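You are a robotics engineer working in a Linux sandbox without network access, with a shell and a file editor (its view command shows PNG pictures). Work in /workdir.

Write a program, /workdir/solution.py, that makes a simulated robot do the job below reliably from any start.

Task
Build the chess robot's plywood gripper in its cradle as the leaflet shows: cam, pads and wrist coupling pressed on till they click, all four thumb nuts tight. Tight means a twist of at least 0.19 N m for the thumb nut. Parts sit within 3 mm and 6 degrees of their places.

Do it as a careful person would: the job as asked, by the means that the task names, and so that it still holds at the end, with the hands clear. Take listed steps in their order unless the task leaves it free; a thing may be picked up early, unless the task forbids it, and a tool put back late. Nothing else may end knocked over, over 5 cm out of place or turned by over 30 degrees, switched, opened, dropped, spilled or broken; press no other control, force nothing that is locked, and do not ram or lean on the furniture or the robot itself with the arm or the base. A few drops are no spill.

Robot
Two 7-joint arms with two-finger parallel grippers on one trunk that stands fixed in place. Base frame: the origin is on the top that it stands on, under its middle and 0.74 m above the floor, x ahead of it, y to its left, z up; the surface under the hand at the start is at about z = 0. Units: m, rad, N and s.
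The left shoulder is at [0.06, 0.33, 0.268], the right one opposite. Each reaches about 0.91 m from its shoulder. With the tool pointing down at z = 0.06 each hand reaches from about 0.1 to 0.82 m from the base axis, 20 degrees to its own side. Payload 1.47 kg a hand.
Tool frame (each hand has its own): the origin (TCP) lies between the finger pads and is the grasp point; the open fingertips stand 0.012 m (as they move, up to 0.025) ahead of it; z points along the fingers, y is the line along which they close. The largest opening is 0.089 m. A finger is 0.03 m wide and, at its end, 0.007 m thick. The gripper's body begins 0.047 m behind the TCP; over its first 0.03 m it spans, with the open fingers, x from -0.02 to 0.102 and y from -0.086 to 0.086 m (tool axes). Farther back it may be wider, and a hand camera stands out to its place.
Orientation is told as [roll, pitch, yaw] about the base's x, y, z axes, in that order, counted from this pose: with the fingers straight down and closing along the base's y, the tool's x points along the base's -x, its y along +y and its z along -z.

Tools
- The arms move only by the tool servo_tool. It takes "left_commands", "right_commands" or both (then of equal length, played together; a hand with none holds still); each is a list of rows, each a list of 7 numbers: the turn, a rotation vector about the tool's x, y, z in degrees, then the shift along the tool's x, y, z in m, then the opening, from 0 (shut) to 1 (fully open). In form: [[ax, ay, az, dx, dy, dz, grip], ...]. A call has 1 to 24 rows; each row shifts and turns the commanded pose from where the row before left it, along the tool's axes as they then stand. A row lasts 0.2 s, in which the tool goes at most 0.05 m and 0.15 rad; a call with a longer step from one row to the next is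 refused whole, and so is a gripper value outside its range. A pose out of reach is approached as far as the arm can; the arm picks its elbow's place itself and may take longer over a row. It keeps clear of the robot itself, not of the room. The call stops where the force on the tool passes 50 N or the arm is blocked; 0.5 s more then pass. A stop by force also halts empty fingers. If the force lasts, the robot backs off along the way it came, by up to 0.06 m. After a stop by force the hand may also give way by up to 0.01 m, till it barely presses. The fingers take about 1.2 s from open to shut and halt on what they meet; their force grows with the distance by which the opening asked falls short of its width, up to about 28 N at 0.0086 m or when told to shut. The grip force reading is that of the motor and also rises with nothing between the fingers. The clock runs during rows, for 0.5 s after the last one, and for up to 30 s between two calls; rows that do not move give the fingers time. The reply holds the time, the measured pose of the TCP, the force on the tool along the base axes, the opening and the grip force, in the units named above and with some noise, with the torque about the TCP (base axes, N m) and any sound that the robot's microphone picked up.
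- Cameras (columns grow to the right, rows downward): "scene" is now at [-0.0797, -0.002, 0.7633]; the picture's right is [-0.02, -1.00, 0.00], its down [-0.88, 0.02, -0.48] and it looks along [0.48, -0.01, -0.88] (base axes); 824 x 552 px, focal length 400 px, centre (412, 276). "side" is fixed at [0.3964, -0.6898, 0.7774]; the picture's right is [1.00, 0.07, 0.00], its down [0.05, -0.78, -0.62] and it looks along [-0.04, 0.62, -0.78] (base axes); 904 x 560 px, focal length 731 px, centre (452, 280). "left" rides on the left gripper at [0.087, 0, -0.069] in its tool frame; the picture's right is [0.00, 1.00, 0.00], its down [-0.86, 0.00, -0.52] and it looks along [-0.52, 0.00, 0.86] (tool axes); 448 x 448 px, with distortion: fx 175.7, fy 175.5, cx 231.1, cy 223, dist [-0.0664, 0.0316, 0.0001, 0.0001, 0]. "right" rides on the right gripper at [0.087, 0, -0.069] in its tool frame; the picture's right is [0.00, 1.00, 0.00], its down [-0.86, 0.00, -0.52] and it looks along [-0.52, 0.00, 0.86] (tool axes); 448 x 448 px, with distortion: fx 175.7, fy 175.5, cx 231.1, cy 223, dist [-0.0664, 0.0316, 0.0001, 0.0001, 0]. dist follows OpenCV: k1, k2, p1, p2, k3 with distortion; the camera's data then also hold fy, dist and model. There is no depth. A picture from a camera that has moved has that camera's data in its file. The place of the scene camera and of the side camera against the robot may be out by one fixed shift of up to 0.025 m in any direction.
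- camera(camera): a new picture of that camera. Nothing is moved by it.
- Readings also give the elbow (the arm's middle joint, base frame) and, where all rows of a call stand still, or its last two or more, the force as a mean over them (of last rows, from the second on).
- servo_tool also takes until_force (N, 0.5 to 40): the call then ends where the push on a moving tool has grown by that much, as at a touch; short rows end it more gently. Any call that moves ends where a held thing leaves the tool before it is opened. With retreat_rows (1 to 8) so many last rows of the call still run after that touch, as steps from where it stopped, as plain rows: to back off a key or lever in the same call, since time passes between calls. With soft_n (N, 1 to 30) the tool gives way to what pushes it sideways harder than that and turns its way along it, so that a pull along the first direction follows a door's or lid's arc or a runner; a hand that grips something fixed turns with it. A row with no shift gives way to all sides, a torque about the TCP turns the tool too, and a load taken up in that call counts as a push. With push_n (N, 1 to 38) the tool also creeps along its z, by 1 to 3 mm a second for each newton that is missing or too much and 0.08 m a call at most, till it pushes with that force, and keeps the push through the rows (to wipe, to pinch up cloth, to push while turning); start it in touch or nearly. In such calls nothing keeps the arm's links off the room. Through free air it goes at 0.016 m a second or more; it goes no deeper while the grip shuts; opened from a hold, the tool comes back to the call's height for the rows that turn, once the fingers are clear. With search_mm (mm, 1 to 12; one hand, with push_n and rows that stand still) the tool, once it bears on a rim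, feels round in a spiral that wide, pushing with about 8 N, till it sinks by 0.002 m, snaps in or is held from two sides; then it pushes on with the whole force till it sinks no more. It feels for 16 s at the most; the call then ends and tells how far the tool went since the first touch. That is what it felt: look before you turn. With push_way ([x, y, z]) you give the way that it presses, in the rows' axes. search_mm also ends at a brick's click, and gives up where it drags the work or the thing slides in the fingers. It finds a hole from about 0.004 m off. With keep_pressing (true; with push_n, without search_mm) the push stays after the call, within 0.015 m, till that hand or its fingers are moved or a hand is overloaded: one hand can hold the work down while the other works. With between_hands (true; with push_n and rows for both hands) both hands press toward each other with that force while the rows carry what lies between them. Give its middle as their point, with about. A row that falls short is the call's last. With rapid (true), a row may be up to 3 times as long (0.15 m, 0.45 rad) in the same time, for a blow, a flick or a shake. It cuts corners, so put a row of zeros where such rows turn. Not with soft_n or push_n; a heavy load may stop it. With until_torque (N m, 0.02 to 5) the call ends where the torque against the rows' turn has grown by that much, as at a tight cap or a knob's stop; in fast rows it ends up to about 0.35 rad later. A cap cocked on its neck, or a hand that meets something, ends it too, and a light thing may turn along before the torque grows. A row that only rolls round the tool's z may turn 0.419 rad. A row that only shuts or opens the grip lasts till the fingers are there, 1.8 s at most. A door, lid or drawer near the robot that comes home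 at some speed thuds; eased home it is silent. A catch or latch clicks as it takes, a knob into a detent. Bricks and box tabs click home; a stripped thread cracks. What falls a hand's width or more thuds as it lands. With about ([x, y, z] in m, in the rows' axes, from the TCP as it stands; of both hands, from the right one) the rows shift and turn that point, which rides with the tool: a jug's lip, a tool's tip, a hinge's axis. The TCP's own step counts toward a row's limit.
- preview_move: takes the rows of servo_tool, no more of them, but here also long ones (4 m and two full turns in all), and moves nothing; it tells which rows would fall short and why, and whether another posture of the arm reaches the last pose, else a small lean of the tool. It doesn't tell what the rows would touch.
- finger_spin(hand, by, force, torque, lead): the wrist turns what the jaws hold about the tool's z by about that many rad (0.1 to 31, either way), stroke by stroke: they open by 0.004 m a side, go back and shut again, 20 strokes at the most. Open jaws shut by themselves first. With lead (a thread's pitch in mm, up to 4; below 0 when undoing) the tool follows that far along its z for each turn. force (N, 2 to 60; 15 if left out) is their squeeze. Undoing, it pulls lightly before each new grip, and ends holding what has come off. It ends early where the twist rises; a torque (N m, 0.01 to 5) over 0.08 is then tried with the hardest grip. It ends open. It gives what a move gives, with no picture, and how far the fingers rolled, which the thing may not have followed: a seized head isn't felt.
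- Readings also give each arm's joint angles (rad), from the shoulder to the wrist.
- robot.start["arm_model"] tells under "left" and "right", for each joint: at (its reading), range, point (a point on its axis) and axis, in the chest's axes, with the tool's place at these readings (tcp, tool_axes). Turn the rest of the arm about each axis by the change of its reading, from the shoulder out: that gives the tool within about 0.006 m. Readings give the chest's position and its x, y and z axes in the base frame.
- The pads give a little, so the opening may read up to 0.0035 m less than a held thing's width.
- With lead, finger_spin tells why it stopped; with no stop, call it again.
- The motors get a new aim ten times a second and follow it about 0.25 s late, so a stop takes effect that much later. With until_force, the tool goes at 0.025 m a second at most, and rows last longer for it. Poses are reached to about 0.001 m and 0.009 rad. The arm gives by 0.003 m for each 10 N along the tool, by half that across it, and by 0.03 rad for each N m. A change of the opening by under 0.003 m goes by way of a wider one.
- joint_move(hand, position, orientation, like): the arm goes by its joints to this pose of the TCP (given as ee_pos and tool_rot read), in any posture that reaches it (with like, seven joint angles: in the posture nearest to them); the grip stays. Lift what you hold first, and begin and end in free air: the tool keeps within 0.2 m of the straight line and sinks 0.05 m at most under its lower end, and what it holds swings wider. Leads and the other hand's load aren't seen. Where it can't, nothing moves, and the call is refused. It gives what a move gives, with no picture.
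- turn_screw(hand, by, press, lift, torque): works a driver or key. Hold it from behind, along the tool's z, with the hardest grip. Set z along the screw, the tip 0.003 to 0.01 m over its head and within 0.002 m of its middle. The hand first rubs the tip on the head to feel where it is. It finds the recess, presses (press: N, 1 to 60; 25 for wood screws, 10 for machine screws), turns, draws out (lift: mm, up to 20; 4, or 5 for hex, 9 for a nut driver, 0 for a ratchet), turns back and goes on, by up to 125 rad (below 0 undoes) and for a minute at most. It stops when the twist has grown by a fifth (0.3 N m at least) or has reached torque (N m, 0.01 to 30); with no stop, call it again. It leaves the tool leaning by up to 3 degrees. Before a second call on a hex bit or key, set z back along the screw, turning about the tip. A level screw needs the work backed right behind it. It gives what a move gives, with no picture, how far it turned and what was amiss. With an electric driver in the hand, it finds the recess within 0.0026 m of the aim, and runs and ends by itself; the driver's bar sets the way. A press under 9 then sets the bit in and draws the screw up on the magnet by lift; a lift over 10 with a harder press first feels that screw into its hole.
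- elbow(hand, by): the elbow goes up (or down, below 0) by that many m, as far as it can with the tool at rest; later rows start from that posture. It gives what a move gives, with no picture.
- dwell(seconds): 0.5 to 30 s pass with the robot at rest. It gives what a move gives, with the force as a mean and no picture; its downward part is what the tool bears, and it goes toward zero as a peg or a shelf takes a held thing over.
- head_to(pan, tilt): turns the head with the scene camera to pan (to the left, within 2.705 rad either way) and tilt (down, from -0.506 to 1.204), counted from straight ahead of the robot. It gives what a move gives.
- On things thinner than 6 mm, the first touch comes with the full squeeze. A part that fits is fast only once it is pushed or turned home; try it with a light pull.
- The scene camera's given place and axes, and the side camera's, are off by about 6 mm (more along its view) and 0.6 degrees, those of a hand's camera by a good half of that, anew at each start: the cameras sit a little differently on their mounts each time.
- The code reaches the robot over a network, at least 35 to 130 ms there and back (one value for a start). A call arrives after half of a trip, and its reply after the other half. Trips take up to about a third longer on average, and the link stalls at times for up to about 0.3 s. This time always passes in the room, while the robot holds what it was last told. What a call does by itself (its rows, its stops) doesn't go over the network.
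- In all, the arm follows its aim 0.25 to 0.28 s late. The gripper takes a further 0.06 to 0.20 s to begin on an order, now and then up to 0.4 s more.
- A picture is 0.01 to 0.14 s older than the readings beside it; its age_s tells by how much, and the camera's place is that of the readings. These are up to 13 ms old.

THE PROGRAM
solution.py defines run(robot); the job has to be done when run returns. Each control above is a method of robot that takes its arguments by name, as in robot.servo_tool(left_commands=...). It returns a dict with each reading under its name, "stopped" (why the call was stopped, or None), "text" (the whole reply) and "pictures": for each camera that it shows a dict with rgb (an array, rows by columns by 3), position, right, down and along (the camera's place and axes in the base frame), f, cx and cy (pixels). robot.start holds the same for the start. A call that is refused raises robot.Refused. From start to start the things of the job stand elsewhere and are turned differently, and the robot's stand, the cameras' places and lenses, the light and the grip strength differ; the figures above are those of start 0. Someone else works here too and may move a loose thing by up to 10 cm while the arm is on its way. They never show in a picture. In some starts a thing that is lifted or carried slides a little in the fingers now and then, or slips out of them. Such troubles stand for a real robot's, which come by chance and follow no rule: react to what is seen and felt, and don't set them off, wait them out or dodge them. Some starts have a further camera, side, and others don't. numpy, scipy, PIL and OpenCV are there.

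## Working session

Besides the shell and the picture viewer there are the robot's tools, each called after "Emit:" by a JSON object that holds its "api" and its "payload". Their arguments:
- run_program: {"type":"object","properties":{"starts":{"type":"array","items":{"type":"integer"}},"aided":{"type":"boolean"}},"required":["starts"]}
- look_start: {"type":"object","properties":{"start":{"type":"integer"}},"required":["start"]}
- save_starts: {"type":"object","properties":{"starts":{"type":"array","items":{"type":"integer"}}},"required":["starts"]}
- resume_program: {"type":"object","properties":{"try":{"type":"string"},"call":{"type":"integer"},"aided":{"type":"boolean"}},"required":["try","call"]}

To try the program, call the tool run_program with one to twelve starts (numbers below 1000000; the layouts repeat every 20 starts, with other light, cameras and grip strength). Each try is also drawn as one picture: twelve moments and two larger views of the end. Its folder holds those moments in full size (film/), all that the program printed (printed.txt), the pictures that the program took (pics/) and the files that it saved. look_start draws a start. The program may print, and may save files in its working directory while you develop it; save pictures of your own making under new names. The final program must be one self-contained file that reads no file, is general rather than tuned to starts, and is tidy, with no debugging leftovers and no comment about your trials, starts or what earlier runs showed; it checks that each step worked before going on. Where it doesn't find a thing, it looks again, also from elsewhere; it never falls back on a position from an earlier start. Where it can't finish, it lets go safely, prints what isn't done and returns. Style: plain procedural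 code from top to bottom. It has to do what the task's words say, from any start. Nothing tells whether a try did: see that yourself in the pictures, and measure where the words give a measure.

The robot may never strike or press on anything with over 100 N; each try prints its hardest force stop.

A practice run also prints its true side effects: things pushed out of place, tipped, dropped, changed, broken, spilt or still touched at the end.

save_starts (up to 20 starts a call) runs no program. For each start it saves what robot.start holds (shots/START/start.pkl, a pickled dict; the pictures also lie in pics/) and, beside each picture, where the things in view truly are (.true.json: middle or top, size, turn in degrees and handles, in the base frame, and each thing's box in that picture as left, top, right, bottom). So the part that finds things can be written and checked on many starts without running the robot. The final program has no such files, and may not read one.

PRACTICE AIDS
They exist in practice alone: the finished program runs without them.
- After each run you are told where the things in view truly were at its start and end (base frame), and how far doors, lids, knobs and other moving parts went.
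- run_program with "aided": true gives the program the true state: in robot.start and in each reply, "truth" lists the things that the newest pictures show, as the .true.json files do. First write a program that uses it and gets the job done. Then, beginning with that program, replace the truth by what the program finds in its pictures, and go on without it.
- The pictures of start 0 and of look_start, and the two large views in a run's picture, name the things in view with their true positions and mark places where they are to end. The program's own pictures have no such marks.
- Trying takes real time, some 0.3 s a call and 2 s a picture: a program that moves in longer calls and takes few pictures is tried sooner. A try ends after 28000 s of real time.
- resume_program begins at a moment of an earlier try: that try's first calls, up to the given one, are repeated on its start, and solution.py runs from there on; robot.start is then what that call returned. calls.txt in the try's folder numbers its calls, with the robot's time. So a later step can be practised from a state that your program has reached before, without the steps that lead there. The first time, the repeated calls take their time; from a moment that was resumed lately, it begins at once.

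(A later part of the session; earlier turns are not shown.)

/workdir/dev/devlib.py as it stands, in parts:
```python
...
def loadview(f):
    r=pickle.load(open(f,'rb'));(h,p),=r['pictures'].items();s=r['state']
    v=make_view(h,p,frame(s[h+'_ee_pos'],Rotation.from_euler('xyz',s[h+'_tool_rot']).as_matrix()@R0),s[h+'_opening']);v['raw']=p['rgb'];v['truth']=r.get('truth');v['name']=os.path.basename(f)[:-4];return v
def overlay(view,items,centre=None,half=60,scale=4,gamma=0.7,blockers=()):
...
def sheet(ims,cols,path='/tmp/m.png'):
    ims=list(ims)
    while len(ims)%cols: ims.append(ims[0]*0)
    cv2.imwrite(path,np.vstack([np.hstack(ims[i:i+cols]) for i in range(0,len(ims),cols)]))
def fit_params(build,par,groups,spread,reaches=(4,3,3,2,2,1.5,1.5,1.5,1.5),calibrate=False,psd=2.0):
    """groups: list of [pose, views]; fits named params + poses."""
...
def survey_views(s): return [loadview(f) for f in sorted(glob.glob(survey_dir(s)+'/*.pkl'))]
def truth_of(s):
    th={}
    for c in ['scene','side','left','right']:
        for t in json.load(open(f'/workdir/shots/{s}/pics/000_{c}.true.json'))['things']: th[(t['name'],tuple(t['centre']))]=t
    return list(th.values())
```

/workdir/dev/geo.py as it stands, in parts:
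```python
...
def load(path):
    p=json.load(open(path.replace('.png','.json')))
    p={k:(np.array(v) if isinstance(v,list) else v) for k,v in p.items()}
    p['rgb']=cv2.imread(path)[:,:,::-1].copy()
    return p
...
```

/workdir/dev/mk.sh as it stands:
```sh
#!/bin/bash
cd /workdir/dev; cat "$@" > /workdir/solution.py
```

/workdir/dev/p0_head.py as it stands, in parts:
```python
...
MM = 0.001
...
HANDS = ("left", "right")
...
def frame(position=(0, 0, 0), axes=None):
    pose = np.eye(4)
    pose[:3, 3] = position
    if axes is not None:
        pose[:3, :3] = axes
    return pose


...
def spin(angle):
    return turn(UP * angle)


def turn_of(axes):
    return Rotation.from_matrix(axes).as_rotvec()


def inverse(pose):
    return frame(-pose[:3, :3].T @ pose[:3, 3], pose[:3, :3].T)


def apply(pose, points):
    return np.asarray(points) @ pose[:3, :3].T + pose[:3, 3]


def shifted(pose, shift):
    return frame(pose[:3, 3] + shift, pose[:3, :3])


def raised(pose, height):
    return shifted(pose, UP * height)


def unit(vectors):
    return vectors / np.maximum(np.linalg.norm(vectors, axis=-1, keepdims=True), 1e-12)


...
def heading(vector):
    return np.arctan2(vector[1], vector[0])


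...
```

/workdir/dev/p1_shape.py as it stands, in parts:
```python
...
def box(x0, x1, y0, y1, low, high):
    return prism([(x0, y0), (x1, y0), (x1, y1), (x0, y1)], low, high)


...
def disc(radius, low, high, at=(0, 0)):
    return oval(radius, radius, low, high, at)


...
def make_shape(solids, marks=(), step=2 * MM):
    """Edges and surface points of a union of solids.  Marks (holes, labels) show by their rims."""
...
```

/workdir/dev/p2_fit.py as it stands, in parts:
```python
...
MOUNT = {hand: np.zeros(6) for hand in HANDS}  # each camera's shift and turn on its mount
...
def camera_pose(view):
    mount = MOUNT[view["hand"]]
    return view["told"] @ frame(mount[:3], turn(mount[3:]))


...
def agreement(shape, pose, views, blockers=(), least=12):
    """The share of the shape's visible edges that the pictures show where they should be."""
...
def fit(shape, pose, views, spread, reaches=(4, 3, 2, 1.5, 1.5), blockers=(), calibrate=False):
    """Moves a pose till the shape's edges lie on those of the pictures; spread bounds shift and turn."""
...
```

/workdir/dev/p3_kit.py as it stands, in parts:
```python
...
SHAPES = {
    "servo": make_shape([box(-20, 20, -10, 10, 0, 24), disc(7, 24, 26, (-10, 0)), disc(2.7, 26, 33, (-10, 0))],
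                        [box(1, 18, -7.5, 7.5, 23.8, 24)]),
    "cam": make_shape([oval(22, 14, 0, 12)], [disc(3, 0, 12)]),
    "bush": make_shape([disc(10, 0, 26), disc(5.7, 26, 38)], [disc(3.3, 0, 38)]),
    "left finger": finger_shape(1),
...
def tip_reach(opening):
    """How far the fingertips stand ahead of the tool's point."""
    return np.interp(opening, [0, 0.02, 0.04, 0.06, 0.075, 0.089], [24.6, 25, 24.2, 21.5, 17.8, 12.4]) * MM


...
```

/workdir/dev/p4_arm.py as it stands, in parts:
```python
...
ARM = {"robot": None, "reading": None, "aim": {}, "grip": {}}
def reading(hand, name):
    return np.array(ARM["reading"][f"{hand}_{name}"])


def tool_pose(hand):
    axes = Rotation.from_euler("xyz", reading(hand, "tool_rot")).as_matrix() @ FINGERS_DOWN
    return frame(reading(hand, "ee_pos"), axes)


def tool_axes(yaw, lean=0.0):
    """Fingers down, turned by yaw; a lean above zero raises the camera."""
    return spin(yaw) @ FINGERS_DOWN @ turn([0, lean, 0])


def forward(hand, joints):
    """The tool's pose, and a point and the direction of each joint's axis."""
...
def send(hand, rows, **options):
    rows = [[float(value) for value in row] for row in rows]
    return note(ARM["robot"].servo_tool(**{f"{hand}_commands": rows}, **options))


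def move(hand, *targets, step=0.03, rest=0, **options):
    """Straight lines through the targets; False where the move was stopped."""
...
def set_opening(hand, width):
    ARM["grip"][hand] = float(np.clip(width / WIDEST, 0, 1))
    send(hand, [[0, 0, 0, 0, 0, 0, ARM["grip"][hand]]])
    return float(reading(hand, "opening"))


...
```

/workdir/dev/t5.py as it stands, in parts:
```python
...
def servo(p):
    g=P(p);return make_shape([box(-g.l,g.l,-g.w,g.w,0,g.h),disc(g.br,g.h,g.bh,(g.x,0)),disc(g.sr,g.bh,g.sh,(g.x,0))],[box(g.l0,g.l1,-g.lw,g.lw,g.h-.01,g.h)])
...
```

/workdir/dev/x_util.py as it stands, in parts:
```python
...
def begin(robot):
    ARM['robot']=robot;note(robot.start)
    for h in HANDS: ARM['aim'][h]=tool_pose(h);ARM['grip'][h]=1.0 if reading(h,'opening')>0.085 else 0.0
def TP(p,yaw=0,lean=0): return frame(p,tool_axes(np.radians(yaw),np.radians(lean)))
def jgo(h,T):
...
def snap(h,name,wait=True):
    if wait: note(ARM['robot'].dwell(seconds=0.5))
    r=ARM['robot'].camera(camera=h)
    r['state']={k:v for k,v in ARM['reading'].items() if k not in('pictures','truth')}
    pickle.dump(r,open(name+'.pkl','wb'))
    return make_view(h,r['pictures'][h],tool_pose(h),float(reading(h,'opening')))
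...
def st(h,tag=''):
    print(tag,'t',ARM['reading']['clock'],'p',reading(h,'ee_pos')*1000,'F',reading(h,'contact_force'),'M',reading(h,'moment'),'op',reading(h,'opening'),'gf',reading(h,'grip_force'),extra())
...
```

View /workdir/start0/pics/000_scene.png

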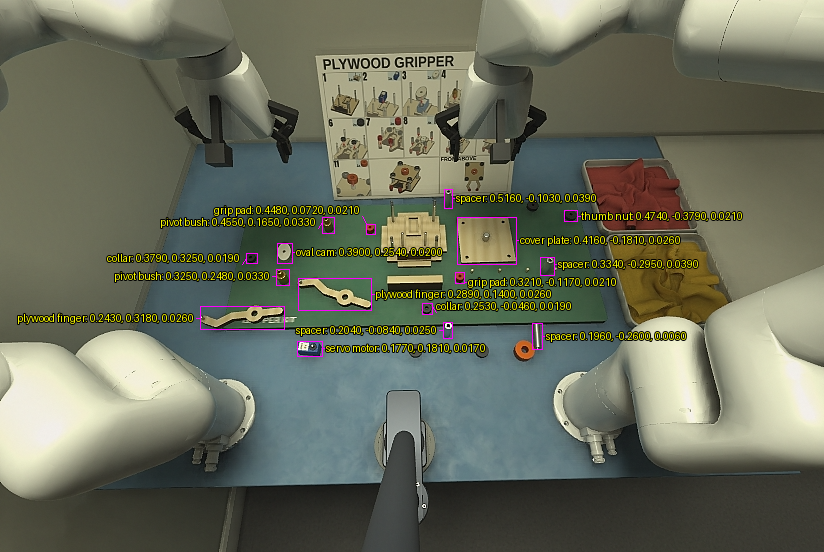

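```bash
cd /workdir; ls pics runs runs/004_start0 runs/003_start0; cat dev/t9.py dev/t8.py dev/t7.py; python -c "import numba" ; python --version; python -c "import cv2,scipy,numpy;print(cv2.__version__,scipy.__version__,numpy.__version__)"
```

```text
pics:

runs:
002_start0
003_start0
004_start0
005_start0
006_start0
007_start1
007_start2
008_start0
009_start10
009_start13
009_start3
009_start4
009_start5
009_start6
009_start7
009_start8
009_start9

runs/003_start0:
calls.txt
cr00.pkl
cr01.pkl
cr02.pkl
cr03.pkl
cr04.pkl
cr05.pkl
cr06.pkl
cr08.pkl
cr09.pkl
cr10.pkl
cr11.pkl
cr12.pkl
cr13.pkl
film
film.png
pics
printed.txt
solution.py

runs/004_start0:
L01_servo.pkl
L03_servo.pkl
L04_finger.pkl
L05_finger.pkl
L07_finger.pkl
L08_finger.pkl
L09_finger.pkl
L10_bush.pkl
L11_bush.pkl
L12_bush.pkl
L13_bush.pkl
L14_cam.pkl
L15_cam.pkl
L16_cam.pkl
L17_cam.pkl
L18_collar.pkl
L19_collar.pkl
L20_collar.pkl
L21_collar.pkl
L22_fingerb.pkl
L23_fingerb.pkl
L25_fingerb.pkl
R27_coup.pkl
R29_coup.pkl
R30_nut.pkl
R31_nut.pkl
R32_nut.pkl
R34_spacer.pkl
R35_spacer.pkl
R36_spacer.pkl
R37_spacer.pkl
R38_pad.pkl
R39_pad.pkl
R40_pad.pkl
R41_pad.pkl
R42_cover.pkl
R43_cover.pkl
R44_cover.pkl
R45_cover.pkl
calls.txt
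film
film.png
pics
printed.txt
solution.py
from devlib import *
ims=[]
for s,n in ((2,'right_s1'),(4,'left_s2'),(5,'right_s2'),(6,'left_s0'),(9,'right_s1'),(10,'left_s2')):
    v=loadview(survey_dir(s)+'/'+n+'.pkl');ims.append(cv2.resize(v['raw'][:330,:,::-1],None,fx=1.3,fy=1.3,interpolation=cv2.INTER_CUBIC))
sheet(ims,3)
print(loadview(survey_dir(2)+'/right_s1.pkl')['truth'])
from devlib import *
for f in sorted(glob.glob('../runs/003_start0/cr*.pkl'))[::2]+sorted(glob.glob('../runs/004_start0/L*.pkl'))[::4]:
    v=loadview(f);L=inverse(v['tool'])@v['told'];print(v['hand'],L[:3,3]*1000,L[:3,2])
exec(open('x_util.py').read())
for yaw,lean,row in ((90,-35,150),(10,-10,120),(180,5,110),(270,-25,170)): print(view_pose([0.41,-0.02,0.04],0.22,-yaw,lean,row)[:3,3])
from devlib import *
MOUNT['left'][:]=[-0.0006,0.002,0.0025,0.0024,0.0082,-0.0091]
ims=[]
for n in ('gA20','gB20','gB40','gB89'):
    f='../runs/006_start0/%s.pkl'%n;v=loadview(f);s=pickle.load(open(f,'rb'))['state']
    T=frame(s['right_ee_pos'],Rotation.from_euler('xyz',s['right_tool_rot']).as_matrix()@R0)
    i,j=np.mgrid[:640,:440 if n[1]=='B' else 520];a=(j-(360 if n[1]=='B' else 160))*.25e-3;z=(i-520)*.25e-3
    X=apply(T,np.stack([0*a-0.012,a,z] if n[1]=='B' else [a,0*a+0.012,z],-1))
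    im=sample(v['raw'],project(v,X))[:,:,::-1];im=np.ascontiguousarray((255*(im/255)**0.55).astype(np.uint8))
    im[::40,::4]=(0,0,255);im[::4,::40]=(0,0,255)
    for k in range(0,640,40): cv2.putText(im,str((k-520)//4),(0,k),0,.35,(0,255,255))
    for k in range(40,im.shape[1],40): cv2.putText(im,str((k-(360 if n[1]=='B' else 160))//4),(k,635),0,.35,(0,255,255))
    ims.append(im)
cv2.imwrite('/tmp/m.png',np.hstack(ims))
Python 3.13.15
4.12.0 1.16.1 2.3.5Traceback (most recent call last):
  File "<string>", line 1, in <module>
    import numba
ModuleNotFoundError: No module named 'numba'
```

```bash
cd /workdir/dev; cat > t10.py <<'E'
from devlib import *
for s in (1,2,3,4,5):
    for h in HANDS:
        L=[inverse(v['tool'])@v['told'] for v in survey_views(s) if v['hand']==h]
        P=np.array([l[:3,3] for l in L])*1000;Rr=np.array([turn_of(L[0][:3,:3].T@l[:3,:3]) for l in L])
        print(s,h,P.mean(0),P.std(0),np.mean([l[:3,2] for l in L],0),np.mean([l[:3,0] for l in L],0),Rr.std(0))
for t in truth_of(0): print(t['name'],t['centre'],t['yaw'],t['tilt'])
d=[]
for s in range(20):
    for t in truth_of(s):
        c=np.array(t['centre']);d.append((round(min(np.hypot(c[0]-.06,c[1]-.33),np.hypot(c[0]-.06,c[1]+.33)),3),s,t['name'],t['centre']))
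for x in sorted(d)[:14]: print(x)
E
python t10.py
```

```text
1 left [ 87.116    0.0645 -69.3321] [0.7432 0.5362 0.3252] [-0.5167  0.0001  0.8562] [-0.0001  1.     -0.0002] [0.0015 0.0016 0.0014]
1 right [ 86.4814  -0.037  -68.9221] [0.405  0.523  0.2513] [-0.5165 -0.0003  0.8563] [0.0005 1.     0.0007] [0.0017 0.0026 0.0018]
2 left [ 87.5364  -0.1486 -69.3372] [1.1011 0.8658 0.4388] [-0.517  -0.0017  0.856 ] [-0.0011  1.      0.0013] [0.0017 0.0015 0.0023]
2 right [ 86.2547   0.2258 -68.6424] [0.5022 0.4801 0.2183] [-0.5171  0.0004  0.8559] [-0.0009  1.     -0.001 ] [0.0005 0.0013 0.0008]
3 left [ 87.1675   0.5067 -69.3878] [0.8435 0.4761 0.2783] [-0.5169 -0.0019  0.856 ] [-0.0025  1.      0.0007] [0.0018 0.0021 0.0016]
3 right [ 86.4198  -0.2372 -68.7644] [0.3903 0.473  0.3318] [-0.5159 -0.0009  0.8567] [-0.0007  1.      0.0006] [0.0015 0.002  0.0017]
4 left [ 85.8543   0.1585 -69.651 ] [0.7502 0.6603 0.2628] [-0.5169 -0.0016  0.856 ] [-0.0028  1.      0.0001] [0.0018 0.0018 0.0013]
4 right [ 86.9218   0.0194 -68.6246] [0.4078 0.5033 0.2845] [-0.516  -0.0009  0.8566] [-0.0016  1.      0.0001] [0.0021 0.0015 0.0016]
5 left [ 86.0876   0.2185 -69.7381] [0.5488 0.4545 0.3235] [-0.5166 -0.0006  0.8562] [0.0007 1.     0.0011] [0.0018 0.0016 0.0013]
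5 right [ 87.0474  -0.0643 -68.8047] [0.3483 0.4181 0.2477] [-0.5172  0.0009  0.8559] [0.0018 1.     0.    ] [0.0007 0.0009 0.001 ]
servo motor [0.177, 0.181, 0.017] -5.0 0
pivot bush [0.325, 0.248, 0.033] 126.0 0
plywood finger [0.289, 0.14, 0.026] 160.0 0
collar [0.253, -0.046, 0.019] -85.0 0
pivot bush [0.455, 0.165, 0.033] -146.0 0
plywood finger [0.243, 0.318, 0.026] -174.0 0
collar [0.379, 0.325, 0.019] 1.0 0
spacer [0.516, -0.103, 0.039] 42.0 0
spacer [0.196, -0.26, 0.006] -96.0 90
spacer [0.334, -0.295, 0.039] 91.0 0
spacer [0.204, -0.084, 0.025] -119.0 0
cover plate [0.416, -0.181, 0.026] -179.0 0
oval cam [0.39, 0.254, 0.02] -80.0 0
grip pad [0.448, 0.072, 0.021] -114.0 0
grip pad [0.321, -0.117, 0.021] 136.0 0
thumb nut [0.474, -0.379, 0.021] -131.0 0
(np.float64(0.108), 4, 'spacer', [0.167, -0.317, 0.025])
(np.float64(0.122), 12, 'thumb nut', [0.179, -0.356, 0.007])
(np.float64(0.131), 2, 'thumb nut', [0.187, -0.362, 0.007])
(np.float64(0.131), 13, 'thumb nut', [0.17, -0.258, 0.007])
(np.float64(0.137), 14, 'grip pad', [0.177, 0.258, 0.021])
(np.float64(0.137), 15, 'grip pad', [0.197, 0.328, 0.007])
(np.float64(0.138), 5, 'spacer', [0.196, -0.305, 0.006])
(np.float64(0.145), 1, 'spacer', [0.169, -0.234, 0.025])
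(np.float64(0.146), 2, 'spacer', [0.183, -0.252, 0.025])
(np.float64(0.146), 13, 'spacer', [0.206, -0.333, 0.025])
(np.float64(0.147), 7, 'spacer', [0.171, -0.233, 0.025])
(np.float64(0.148), 18, 'pivot bush', [0.197, 0.387, 0.019])
(np.float64(0.149), 14, 'pivot bush', [0.195, 0.393, 0.033])
(np.float64(0.149), 18, 'grip pad', [0.209, 0.334, 0.007])
```

```bash
cd /workdir/dev; cat > x_phys.py <<'E'

MOUNT['left'][:]=[-.0006,.002,.0025,.0024,.0082,-.0091];MOUNT['right'][:]=[.0017,.0012,.0025,-.0001,-.0032,-.0008]
B=frame([.4215,-.0239,.014],spin(np.radians(-.28)))
def at(x,y,z,yaw=0): return B@frame(np.array([x,y,z])*MM,spin(np.radians(yaw)))
FLAT=[3*MM,3*MM,1e-5,1e-5,1e-5,0.1]
def pp(T): return np.r_[T[:3,3]*1000,np.degrees(turn_of(T[:3,:3]))].round(2)
def look(h,name):
    time.sleep(0.3);return snap(h,name,False)
def xpick(h,kind,pose,yaw,width,tip,off=(0,0),tag=''):
    sh=SHAPES[kind]
    def G(): return frame(apply(pose,[off[0]*MM,off[1]*MM,tip*MM+tip_reach(width*MM)]),tool_axes(np.radians(yaw)))
    set_opening(h,(width+16)*MM)
    assert jgo(h,shifted(G(),[0,0,0.17-G()[2,3]]))
    move(h,raised(G(),0.06),rest=2)
    v=look(h,tag+'a');pose=fit(sh,pose,[v],FLAT,(8,6,4,3,2,1.5));print(kind,'seen',pp(pose),agreement(sh,pose,[v]))
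    move(h,G(),step=0.015,rest=1);st(h,'down')
    set_opening(h,0);st(h,'closed')
    v=look(h,tag+'b');pose=fit(sh,pose,[v],FLAT,(3,2,1.5,1.5));print(kind,'gripped',pp(pose),agreement(sh,pose,[v]))
    held=inverse(camera_pose(v))@pose;print('in tool',pp(inverse(tool_pose(h))@pose))
    A=ARM['aim'][h];move(h,shifted(A,[0,0,0.2-A[2,3]]),rest=1);st(h,'lifted')
    return held,inverse(tool_pose(h))@camera_pose(v)@held
def xhover(h,kind,held,intool,target,above,tag=''):
    sh=SHAPES[kind];T=raised(target,above*MM)@inverse(intool)
    assert jgo(h,shifted(T,[0,0,0.2-T[2,3]]))
    move(h,T,rest=2);v=look(h,tag+'c');P=camera_pose(v)@held
    P2=fit(sh,P,[v],[MM,MM,MM,.01,.01,.01],(3,2,1.5,1.5));print('hover',pp(inverse(target)@P),'refit',pp(inverse(target)@P2),agreement(sh,P2,[v]))
    intool=inverse(tool_pose(h))@P
    return intool
def where(h,intool,target,tag=''): print(tag,'part-target',pp(inverse(target)@tool_pose(h)@intool));st(h,tag)
def xpush(h,force,n=3,**o):
    send(h,[[0,0,0,0,0,0,ARM['grip'][h]]]*n,push_n=force,**o);ARM['aim'][h]=tool_pose(h)
def xleave(h,kind,target,width,tag=''):
    set_opening(h,(width+6)*MM);st(h,'opened')
    move(h,raised(ARM['aim'][h],0.07),rest=2);v=look(h,tag+'d')
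    P=fit(SHAPES[kind],target,[v],[MM,MM,3*MM,.02,.02,.05],(4,3,2,1.5,1.5));print('left',pp(inverse(target)@P),agreement(SHAPES[kind],P,[v]))
    A=ARM['aim'][h];move(h,shifted(A,[0,0,0.2-A[2,3]]))
def face(intool,target,h,yaw):
    T=target@inverse(intool);d=np.radians(yaw)-(heading(T[:3,1])-np.pi/2)
    return target@frame(axes=spin(d))
E
cat > e7.py <<'E'
def run(robot):
    begin(robot)
    jgo('left',TP([0.40,0.38,0.28],90))
    h='right'
    held,it=xpick(h,'servo',frame([.177,.181,0],spin(np.radians(-5))),175,20,11,(-8,0),'s')
    T=at(30,0,8)
    it=xhover(h,'servo',held,it,T,12,'s')
    move(h,raised(T,8*MM)@inverse(it),step=0.005,rest=1);where(h,it,T,'above')
    xpush(h,8,search_mm=3);where(h,it,T,'pushed')
    xleave(h,'servo',T,20,'s')
    jgo('right',TP([0.36,-0.52,0.28],-90))
    h='left'
    held,it=xpick(h,'cam',frame([.39,.254,.014],spin(np.radians(100))),100,28,2,(0,0),'c')
    T=at(20,0,34,180)
    it=xhover(h,'cam',held,it,T,14,'c')
    move(h,raised(T,10*MM)@inverse(it),step=0.005,rest=1);where(h,it,T,'above')
    xpush(h,10,search_mm=3);where(h,it,T,'pushed')
    xpush(h,25,n=8);where(h,it,T,'pushed25')
    xleave(h,'cam',T,28,'c')
E
./mk.sh p0*.py p1*.py p2*.py p3*.py p4*.py x_util.py x_phys.py e7.py
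```

```text
(no output)
```

Emit:
{"api": "run_program", "payload": {"starts": [0], "aided": true}}

```text
start 0: the program crashed; ended at 4 s after 3 calls; force stops 0; side effects: none; picture: runs/010_start0/film.png
truly, at the start (base frame, m): servo motor middle [0.177, 0.181, 0.017], turned -5.0 degrees; pivot bush middle [0.325, 0.248, 0.033], turned 126.0 degrees; plywood finger middle [0.289, 0.14, 0.026], turned 160.0 degrees; collar middle [0.253, -0.046, 0.019], turned -85.0 degrees; pivot bush middle [0.455, 0.165, 0.033], turned -146.0 degrees; plywood finger middle [0.243, 0.318, 0.026], turned -174.0 degrees; collar middle [0.379, 0.325, 0.019], turned 1.0 degrees; spacer middle [0.516, -0.103, 0.039], turned 42.0 degrees; spacer middle [0.196, -0.26, 0.006], turned -96.0 degrees; spacer middle [0.334, -0.295, 0.039], turned 91.0 degrees; spacer middle [0.204, -0.084, 0.025], turned -119.0 degrees; cover plate middle [0.416, -0.181, 0.026], turned -179.0 degrees; oval cam middle [0.39, 0.254, 0.02], turned -80.0 degrees; grip pad middle [0.448, 0.072, 0.021], turned -114.0 degrees; grip pad middle [0.321, -0.117, 0.021], turned 136.0 degrees; thumb nut middle [0.474, -0.379, 0.021], turned -131.0 degrees
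truly, at the end (base frame, m): servo motor middle [0.177, 0.181, 0.017], turned -5.0 degrees; pivot bush middle [0.325, 0.248, 0.033], turned 126.0 degrees; plywood finger middle [0.289, 0.14, 0.026], turned 160.0 degrees; collar middle [0.253, -0.046, 0.019], turned -85.0 degrees; pivot bush middle [0.455, 0.165, 0.033], turned -146.0 degrees; plywood finger middle [0.243, 0.318, 0.026], turned -174.0 degrees; collar middle [0.379, 0.325, 0.019], turned 1.0 degrees; spacer middle [0.516, -0.103, 0.039], turned 42.0 degrees; spacer middle [0.196, -0.26, 0.006], turned -96.0 degrees; spacer middle [0.334, -0.295, 0.039], turned 91.0 degrees; spacer middle [0.204, -0.084, 0.025], turned -119.0 degrees; cover plate middle [0.416, -0.181, 0.026], turned -179.0 degrees; oval cam middle [0.39, 0.254, 0.02], turned -80.0 degrees; grip pad middle [0.448, 0.072, 0.021], turned -114.0 degrees; grip pad middle [0.321, -0.117, 0.021], turned 136.0 degrees; thumb nut middle [0.474, -0.379, 0.021], turned -131.0 degrees
refused it found no way there; nothing moved [0.169  0.1817 0.17  ]
Traceback (most recent call last):
  File "solution.py", line 565, in run
    held,it=xpick(h,'servo',frame([.177,.181,0],spin(np.radians(-5))),175,20,11,(-8,0),'s')
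            ~~~~~^^^^^^^^^^^^^^^^^^^^^^^^^^^^^^^^^^^^^^^^^^^^^^^^^^^^^^^^^^^^^^^^^^^^^^^^^^
  File "solution.py", line 534, in xpick
    assert jgo(h,shifted(G(),[0,0,0.17-G()[2,3]]))
           ~~~^^^^^^^^^^^^^^^^^^^^^^^^^^^^^^^^^^^^
AssertionError
```

```bash
cd /workdir/dev; cat > e8.py <<'E'
def prev(h,*Ts):
    rows=[];s=ARM['aim'][h]
    for T in Ts:
        rows.append([*np.degrees(turn_of(s[:3,:3].T@T[:3,:3])),*(s[:3,:3].T@(T[:3,3]-s[:3,3])),0.4]);s=T
    try: r=ARM['robot'].preview_move(**{h+'_commands':[[float(x) for x in r] for r in rows]})
    except ARM['robot'].Refused as e: return 'REF '+str(e)
    return r['text'][:330] if len(r['text'])>0 else list(r)
def run(robot):
    begin(robot)
    set_opening('left',0.036);set_opening('right',0.036)
    jgo('left',TP([0.40,0.38,0.28],90))
    for yaw in (-185,-90):
        print(jgo('right',TP([0.3,0.1,0.17],yaw)),reading('right','joint angles'))
        for p in ((0.169,0.18),(0.167,0.317),(0.197,0.39),(0.165,0.0),(0.167,-0.317),(0.17,-0.23),(0.21,-0.33)):
            print('R',yaw,p,prev('right',TP([*p,0.17],yaw),TP([*p,0.03],yaw)))
    print(list(robot.preview_move(right_commands=[[0,0,0,0,0,0.01,0.4]])))
E
./mk.sh p0*.py p1*.py p2*.py p3*.py p4*.py x_util.py x_phys.py e8.py
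```

```text
(no output)
```

Emit:
{"api": "run_program", "payload": {"starts": [0], "aided": true}}

```text
start 0: the program ran to its end; ended at 13 s after 20 calls; force stops 0; side effects: none; picture: runs/011_start0/film.png
truly, at the start (base frame, m): servo motor middle [0.177, 0.181, 0.017], turned -5.0 degrees; pivot bush middle [0.325, 0.248, 0.033], turned 126.0 degrees; plywood finger middle [0.289, 0.14, 0.026], turned 160.0 degrees; collar middle [0.253, -0.046, 0.019], turned -85.0 degrees; pivot bush middle [0.455, 0.165, 0.033], turned -146.0 degrees; plywood finger middle [0.243, 0.318, 0.026], turned -174.0 degrees; collar middle [0.379, 0.325, 0.019], turned 1.0 degrees; spacer middle [0.516, -0.103, 0.039], turned 42.0 degrees; spacer middle [0.196, -0.26, 0.006], turned -96.0 degrees; spacer middle [0.334, -0.295, 0.039], turned 91.0 degrees; spacer middle [0.204, -0.084, 0.025], turned -119.0 degrees; cover plate middle [0.416, -0.181, 0.026], turned -179.0 degrees; oval cam middle [0.39, 0.254, 0.02], turned -80.0 degrees; grip pad middle [0.448, 0.072, 0.021], turned -114.0 degrees; grip pad middle [0.321, -0.117, 0.021], turned 136.0 degrees; thumb nut middle [0.474, -0.379, 0.021], turned -131.0 degrees
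truly, at the end (base frame, m): servo motor middle [0.177, 0.181, 0.017], turned -5.0 degrees; pivot bush middle [0.325, 0.248, 0.033], turned 126.0 degrees; plywood finger middle [0.289, 0.14, 0.026], turned 160.0 degrees; collar middle [0.253, -0.046, 0.019], turned -85.0 degrees; pivot bush middle [0.455, 0.165, 0.033], turned -146.0 degrees; plywood finger middle [0.243, 0.318, 0.026], turned -174.0 degrees; collar middle [0.379, 0.325, 0.019], turned 1.0 degrees; spacer middle [0.516, -0.103, 0.039], turned 42.0 degrees; spacer middle [0.196, -0.26, 0.006], turned -96.0 degrees; spacer middle [0.334, -0.295, 0.039], turned 91.0 degrees; spacer middle [0.204, -0.084, 0.025], turned -119.0 degrees; cover plate middle [0.416, -0.181, 0.026], turned -179.0 degrees; oval cam middle [0.39, 0.254, 0.02], turned -80.0 degrees; grip pad middle [0.448, 0.072, 0.021], turned -114.0 degrees; grip pad middle [0.321, -0.117, 0.021], turned 136.0 degrees; thumb nut middle [0.474, -0.379, 0.021], turned -131.0 degrees
185 (0.169, 0.18) every row is in reach
R -185 (0.167, 0.317) right hand would fall short: row 1, 2 (row 1: the arm would meet the other arm; short by 0.074 m and 0.0 rad; no clear posture reaches the last pose from here; it does with the tool turned by [0.017, 0.262, 0.0] rad about the base axes)
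R -185 (0.197, 0.39) right hand would fall short: row 1, 2 (row 1: the arm is stretched; short by 0.029 m and 0.0 rad; no clear posture reaches the last pose from here; it does with the tool turned by [0.401, 0.332, 0.0] rad about the base axes)
R -185 (0.165, 0.0) every row is in reach
R -185 (0.167, -0.317) right hand would fall short: row 1, 2 (row 1: the arm would meet the robot's body; short by 0.036 m and 0.0 rad; no clear posture reaches the last pose from here; it does with the tool turned by [-0.524, 0.052, 0.0] rad about the base axes)
R -185 (0.17, -0.23) right hand would fall short: row 2 (row 2: joint 2, 4 at its end (1 is at the shoulder); short by 0.057 m and 0.0 rad; another posture of the arm reaches the last pose)
R -185 (0.21, -0.33) right hand would fall short: row 2 (row 2: joint 2, 4 at its end (1 is at the shoulder); short by 0.055 m and 0.0 rad; another posture of the arm reaches the last pose)
True [ 1.004  0.134  0.061  2.054 -0.01   0.949 -0.499]
R -90 (0.169, 0.18) every row is in reach
R -90 (0.167, 0.317) right hand would fall short: row 1, 2 (row 1: the arm would meet the other arm; short by 0.063 m and 0.0 rad; no clear posture reaches the last pose from here)
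R -90 (0.197, 0.39) right hand would fall short: row 1, 2 (row 1: the arm is stretched; short by 0.029 m and 0.0 rad; no clear posture reaches the last pose from here; it does with the tool turned by [0.367, 0.367, 0.0] rad about the base axes)
R -90 (0.165, 0.0) every row is in reach
R -90 (0.167, -0.317) right hand would fall short: row 1, 2 (row 1: the arm would meet the robot's body; short by 0.036 m and 0.0 rad; no clear posture reaches the last pose from here)
R -90 (0.17, -0.23) right hand would fall short: row 2 (row 2: joint 2, 4 at its end (1 is at the shoulder); short by 0.057 m and 0.0 rad; another posture of the arm reaches the last pose)
R -90 (0.21, -0.33) right hand would fall short: row 2 (row 2: joint 2, 4 at its end (1 is at the shoulder); short by 0.055 m and 0.0 rad; no clear posture reaches the last pose from here; it does with the tool turned by [0.0, 0.262, 0.0] rad about the base axes)
['stopped', 'text', 'every row is in reach', 'truth', 'pictures']
```

```bash
cd /workdir; head -c 900 runs/011_start0/printed.txt; python - <<'E'
import pickle,numpy as np
np.set_printoptions(precision=4,suppress=True,linewidth=200)
s=pickle.load(open('shots/0/start.pkl','rb'))
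for h in ('right','left'):
    m=s['arm_model'][h];print(h,np.array(m['range']).T)
E
cd dev; cat > t11.py <<'E'
from devlib import *
class R: start=pickle.load(open('/workdir/shots/0/start.pkl','rb'))
ARM['robot']=R
for h in HANDS:
    T,P,A=forward(h,np.zeros(7));print(np.c_[P,A]);print(T)
E
python t11.py
```

```text
True [ 1.14   0.136 -0.08   2.051  0.01   0.955  1.14 ]
R -185 (0.169, 0.18) every row is in reach
R -185 (0.167, 0.317) right hand would fall short: row 1, 2 (row 1: the arm would meet the other arm; short by 0.074 m and 0.0 rad; no clear posture reaches the last pose from here; it does with the tool turned by [0.017, 0.262, 0.0] rad about the base axes)
R -185 (0.197, 0.39) right hand would fall short: row 1, 2 (row 1: the arm is stretched; short by 0.029 m and 0.0 rad; no clear posture reaches the last pose from here; it does with the tool turned by [0.401, 0.332, 0.0] rad about the base axes)
R -185 (0.165, 0.0) every row is in reach
R -185 (0.167, -0.317) right hand would fall short: row 1, 2 (row 1: the arm would meet the robot's body; short by 0.036 m and 0.0 rad; no clear posture reaches the last pose from here; it does with the tool turned by [-0.524, 0.052, 0.0] rad about the bright [[-3.0543 -2.0246 -3.0543 -0.0524 -3.0543 -1.6581 -3.0543]
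 [ 3.0543  2.0595  3.0543  3.1591  3.0543  3.1067  3.0543]]
left [[-3.0543 -2.0246 -3.0543 -0.0524 -3.0543 -1.6581 -3.0543]
 [ 3.0543  2.0595  3.0543  3.1591  3.0543  3.1067  3.0543]]
[[ 0.06    0.33    0.2679  0.      0.     -1.    ]
 [ 0.06    0.33    0.2679  0.      1.      0.    ]
 [ 0.0601  0.33    0.5609 -0.0001 -0.     -1.    ]
 [ 0.1126  0.33    0.561   0.      1.     -0.    ]
 [ 0.0352  0.3301  0.9034 -0.0002 -0.0001 -1.    ]
 [ 0.0352  0.3301  0.9034 -0.      1.     -0.0001]
 [-0.0408  0.3301  1.0004 -0.0002  0.     -1.    ]]
[[-1.     -0.      0.0002 -0.0406]
 [ 0.     -1.     -0.      0.33  ]
 [ 0.0002 -0.      1.      1.1502]
 [ 0.      0.      0.      1.    ]]
[[ 0.06   -0.33    0.2679  0.      0.      1.    ]
 [ 0.06   -0.33    0.2679 -0.      1.      0.    ]
 [ 0.06   -0.33    0.561   0.      0.      1.    ]
 [ 0.1126 -0.33    0.5609  0.0001  1.     -0.    ]
 [ 0.0351 -0.33    0.9034  0.      0.0001  1.    ]
 [ 0.0351 -0.33    0.9034  0.      1.     -0.0001]
 [-0.0409 -0.33    1.0004 -0.      0.      1.    ]]
[[-1.     -0.     -0.     -0.041 ]
 [ 0.     -1.      0.     -0.33  ]
 [-0.      0.      1.      1.1502]
 [ 0.      0.      0.      1.    ]]
```

View /workdir/start0/pics/000_side.png

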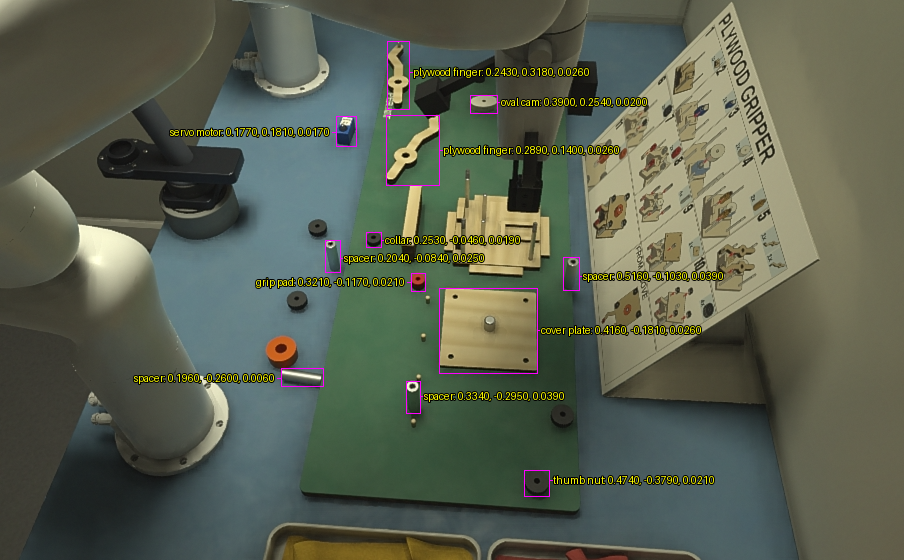

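```bash
cd /workdir/dev
python - <<'E'
s=open('x_phys.py').read()
s=s.replace("assert jgo(h,shifted(G(),[0,0,0.17-G()[2,3]]))","sgo(h,shifted(G(),[0,0,0.17-G()[2,3]]))")
s=s.replace("def xpick","""def sgo(h,T):
    for d in (0,0.06,0.12):
        if jgo(h,shifted(T,d*unit(np.array([.4,0,T[2,3]])-T[:3,3]))): return move(h,T) if d else True
    assert 0
def xpick""")
open('x_phys.py','w').write(s)
E
./mk.sh p0*.py p1*.py p2*.py p3*.py p4*.py x_util.py x_phys.py e7.py
```

```text
(no output)
```

Emit:
{"api": "run_program", "payload": {"starts": [0], "aided": true}}

```text
start 0: the program ran to its end; ended at 93 s after 40 calls; force stops 0; side effects: none; picture: runs/012_start0/film.png
truly, at the start (base frame, m): servo motor middle [0.177, 0.181, 0.017], turned -5.0 degrees; pivot bush middle [0.325, 0.248, 0.033], turned 126.0 degrees; plywood finger middle [0.289, 0.14, 0.026], turned 160.0 degrees; collar middle [0.253, -0.046, 0.019], turned -85.0 degrees; pivot bush middle [0.455, 0.165, 0.033], turned -146.0 degrees; plywood finger middle [0.243, 0.318, 0.026], turned -174.0 degrees; collar middle [0.379, 0.325, 0.019], turned 1.0 degrees; spacer middle [0.516, -0.103, 0.039], turned 42.0 degrees; spacer middle [0.196, -0.26, 0.006], turned -96.0 degrees; spacer middle [0.334, -0.295, 0.039], turned 91.0 degrees; spacer middle [0.204, -0.084, 0.025], turned -119.0 degrees; cover plate middle [0.416, -0.181, 0.026], turned -179.0 degrees; oval cam middle [0.39, 0.254, 0.02], turned -80.0 degrees; grip pad middle [0.448, 0.072, 0.021], turned -114.0 degrees; grip pad middle [0.321, -0.117, 0.021], turned 136.0 degrees; thumb nut middle [0.474, -0.379, 0.021], turned -131.0 degrees
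truly, at the end (base frame, m): servo motor middle [0.463, -0.007, 0.046], turned -7.0 degrees; pivot bush middle [0.325, 0.248, 0.033], turned 126.0 degrees; plywood finger middle [0.289, 0.14, 0.026], turned 160.0 degrees; collar middle [0.253, -0.046, 0.019], turned -85.0 degrees; pivot bush middle [0.455, 0.165, 0.033], turned -146.0 degrees; plywood finger middle [0.243, 0.318, 0.026], turned -174.0 degrees; collar middle [0.379, 0.325, 0.019], turned 1.0 degrees; spacer middle [0.516, -0.103, 0.039], turned 42.0 degrees; spacer middle [0.196, -0.26, 0.006], turned -96.0 degrees; spacer middle [0.334, -0.295, 0.039], turned 91.0 degrees; spacer middle [0.204, -0.084, 0.025], turned -119.0 degrees; cover plate middle [0.416, -0.181, 0.026], turned -179.0 degrees; oval cam middle [0.341, 0.211, 0.02], turned -12.0 degrees; grip pad middle [0.448, 0.072, 0.021], turned -114.0 degrees; grip pad middle [0.321, -0.117, 0.021], turned 136.0 degrees; thumb nut middle [0.474, -0.379, 0.021], turned -131.0 degrees
17314556888441052
in tool [  5.79   6.94  50.8  178.76  -3.85   0.49]
lifted t 17.3 p [169.5 180.2 156.2] F [ 0.5  0.7 -0.4] M [-0.05  0.01  0.  ] op 0.0058 gf 27.2 ['right hand out of reach, approached as far as the arm can: row 5 (row 5: the arm would meet the other arm; short by 0.015 m and 0.0 rad)']
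hover [ -3.14  -8.45 117.65  -1.48   0.49  -0.13] refit [ -3.16  -8.63 117.75  -1.44   0.5   -0.14] 0.18473028412736087
above part-target [ 0.3  -0.27  7.84 -0.07 -0.04 -0.01]
above t 27.1 p [446.  -18.5  80.6] F [ 0.4  0.2 -1.3] M [ 0.01 -0.04 -0.02] op 0.0058 gf 27.6 []
pushed part-target [ 5.19  1.39  6.85  0.48 -0.63 -0.41]
pushed t 44.2 p [450.4 -17.3  79.6] F [ 0.2 -0.3  6.5] M [ 0.11 -0.09  0.01] op 0.0058 gf 27.1 ['the right tool went since the first touch: [0.0027, 0.0001, -0.0002]']
opened t 45.8 p [450.3 -17.6  79.6] F [ 0.2  0.1 -0.3] M [-0.04 -0.01 -0.06] op 0.026 gf 0.0 []
left [-0.62  0.07  2.04 -0.04 -0.32  0.25] 0.34026911862087267
cam seen [390.66 253.83  14.    -0.     0.   100.43] 0.2423489699203307
down t 59.3 p [390.7 253.1  46.2] F [-4.1  0.8 14.9] M [-0.03  0.38 -0.04] op 0.0463 gf 5.7 []
closed t 60.5 p [391.8 253.1  47.2] F [-4.3 -0.7 16.9] M [-0.08  0.51  0.02] op 0.0438 gf 27.3 []
cam gripped [391.44 253.65  14.    -0.     0.    99.46] 0.2332905898023182
in tool [ -0.74   0.09  33.2   -0.54 179.77   0.45]
lifted t 63.1 p [391.2 252.7 200.3] F [0.3 0.3 0.2] M [-0.01  0.02 -0.03] op 0.0017 gf 1.2 ['heard: thud', 'stopped in row 7 (left hand): the held thing left the tool; the commanded pose is now the measured one']
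hover [ -2.18   3.54 166.6   -0.27  -0.    -0.1 ] refit [ -2.08   3.8  166.68  -0.3    0.01  -0.12] 0.24452283829615376
above part-target [ 3.04 -0.73  9.5  -0.27 -0.   -0.1 ]
above t 75.7 p [437.8 -22.3  90.9] F [0.7 0.2 0. ] M [ 0.   -0.02 -0.03] op 0.0 gf 22.8 []
pushed part-target [ 4.23 10.79 -8.87  0.71  0.56 -3.2 ]
pushed t 85.5 p [436.3 -33.2  72.5] F [0.3 0.2 0.6] M [0.01 0.01 0.01] op 0.0 gf 22.6 ['the left tool went since the first touch: [-0.0024, -0.008, -0.005]', 'stopped in row 3 (left hand): it sank and bears again, or is held from two sides; the commanded pose is now the measured one']
pushed25 part-target [  5.53  19.78 -27.96   1.35   0.53  -3.89]
pushed25 t 87.6 p [435.  -41.8  53.4] F [-8.9 -0.5 26.7] M [ 0.14  0.43 -0.11] op 0.0 gf 21.9 []
opened t 89.5 p [435.1 -43.5  55.4] F [-1.4 -3.   3.2] M [ 0.03 -0.02 -0.02] op 0.0345 gf 0.0 []
left [ 0.36 -0.35  2.27  0.08  0.12  0.19] 0.16116828530117047
```

```bash
cd /workdir/dev; head -8 ../runs/012_start0/printed.txt | cut -c1-250; cat > t12.py <<'E'
from devlib import *
import sys
d=sys.argv[1];ims=[]
for n in sys.argv[2:]:
    v=loadview(f'../runs/{d}/{n}.pkl');ims.append(cv2.resize((255*(v['raw'][110:380,90:370,::-1]/255)**.7).astype(np.uint8),None,fx=1.5,fy=1.5,interpolation=cv2.INTER_CUBIC))
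sheet(ims,min(4,len(ims)))
E
python t12.py 012_start0 sa sb ca cb
```

```text
refused it found no way there; nothing moved [0.169  0.1817 0.17  ]
servo seen [177.6  181.67  -0.    -0.    -0.    -3.89] 0.2584814018240178
down t 13.4 p [170.8 185.2  48.1] F [-2.  -3.8 20.7] M [-0.29 -0.07 -0.04] op 0.0377 gf 4.6 []
closed t 15.3 p [171.9 187.6  50.9] F [ 0.5 -2.4 25.1] M [-0.1  -0.12 -0.02] op 0.0058 gf 26.9 []
servo gripped [177.41 181.22  -0.    -0.    -0.    -2.61] 0.17314556888441052
in tool [  5.79   6.94  50.8  178.76  -3.85   0.49]
lifted t 17.3 p [169.5 180.2 156.2] F [ 0.5  0.7 -0.4] M [-0.05  0.01  0.  ] op 0.0058 gf 27.2 ['right hand out of reach, approached as far as the arm can: row 5 (row 5: the arm would meet the other arm; short by 0.015 m and 0.0 rad)']
hover [ -3.14  -8.45 117.65  -1.48   0.49  -0.13] refit [ -3.16  -8.63 117.75  -1.44   0.5   -0.14] 0.18473028412736087
```

View /tmp/m.png

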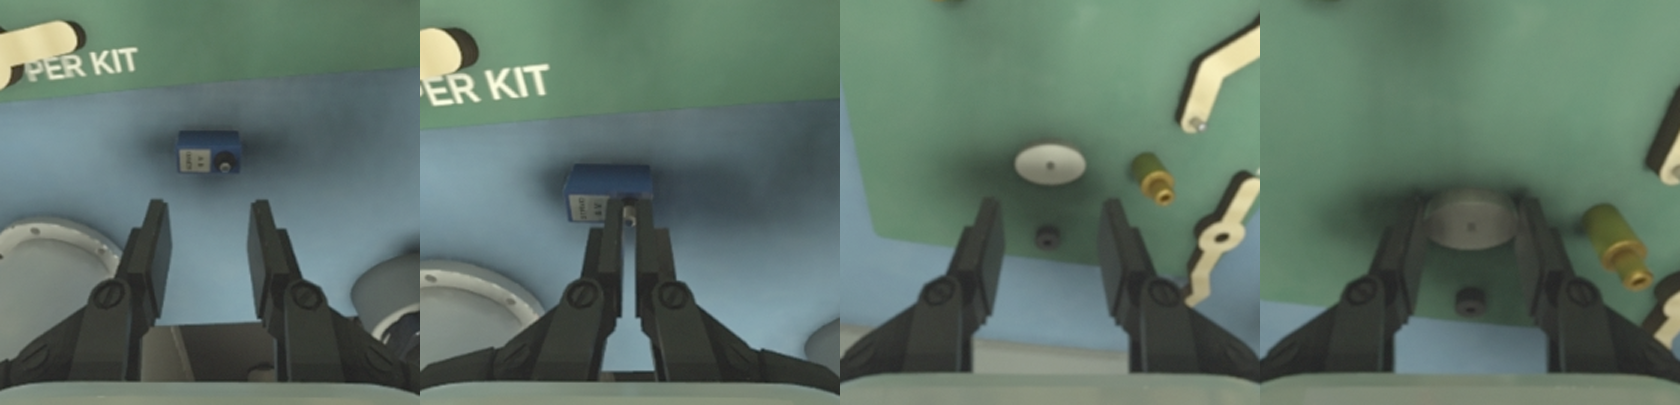

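```bash
cd /workdir/dev; cat > t13.py <<'E'
from devlib import *
MOUNT['left'][:]=[-.0006,.002,.0025,.0024,.0082,-.0091];MOUNT['right'][:]=[.0017,.0012,.0025,-.0001,-.0032,-.0008]
V=[loadview(f) for f in sorted(glob.glob('../runs/004_start0/*servo.pkl'))]+[loadview('../runs/012_start0/sa.pkl')]
def b(p): return make_shape([box(-p['l'],p['l'],-p['w'],p['w'],0,p['h']),disc(p['R'],p['h'],p['h2'],(p['x'],0)),disc(p['r'],p['h2'],p['h3'],(p['x'],0))],[box(p['a'],p['b'],-p['c'],p['c'],p['h']-0.05,p['h'])])
g=[[frame([.177,.181,0],spin(np.radians(85))),V]]
sh,par=fit_params(b,dict(l=20,w=10,h=24,R=7,h2=26,x=-10,r=2.7,h3=33,a=1,b=18,c=7.5),g,[2*MM,2*MM,1e-5,1e-5,1e-5,.1])
sheet([overlay(v,[(sh,g[0][0])],half=40,scale=5) for v in V]+[overlay(v,[],centre=g[0][0][:3,3],half=40,scale=5) for v in V],3)
E
python t13.py
```

```text
{'l': 19.43, 'w': 9.69, 'h': 24.41, 'R': 6.96, 'h2': 24.93, 'x': -10.01, 'r': 2.85, 'h3': 32.13, 'a': -1.18, 'b': 17.05, 'c': 7.54}
  pose [177.8929 181.4086   0.    ] [ 0.      0.     84.4186] agree 0.621
```

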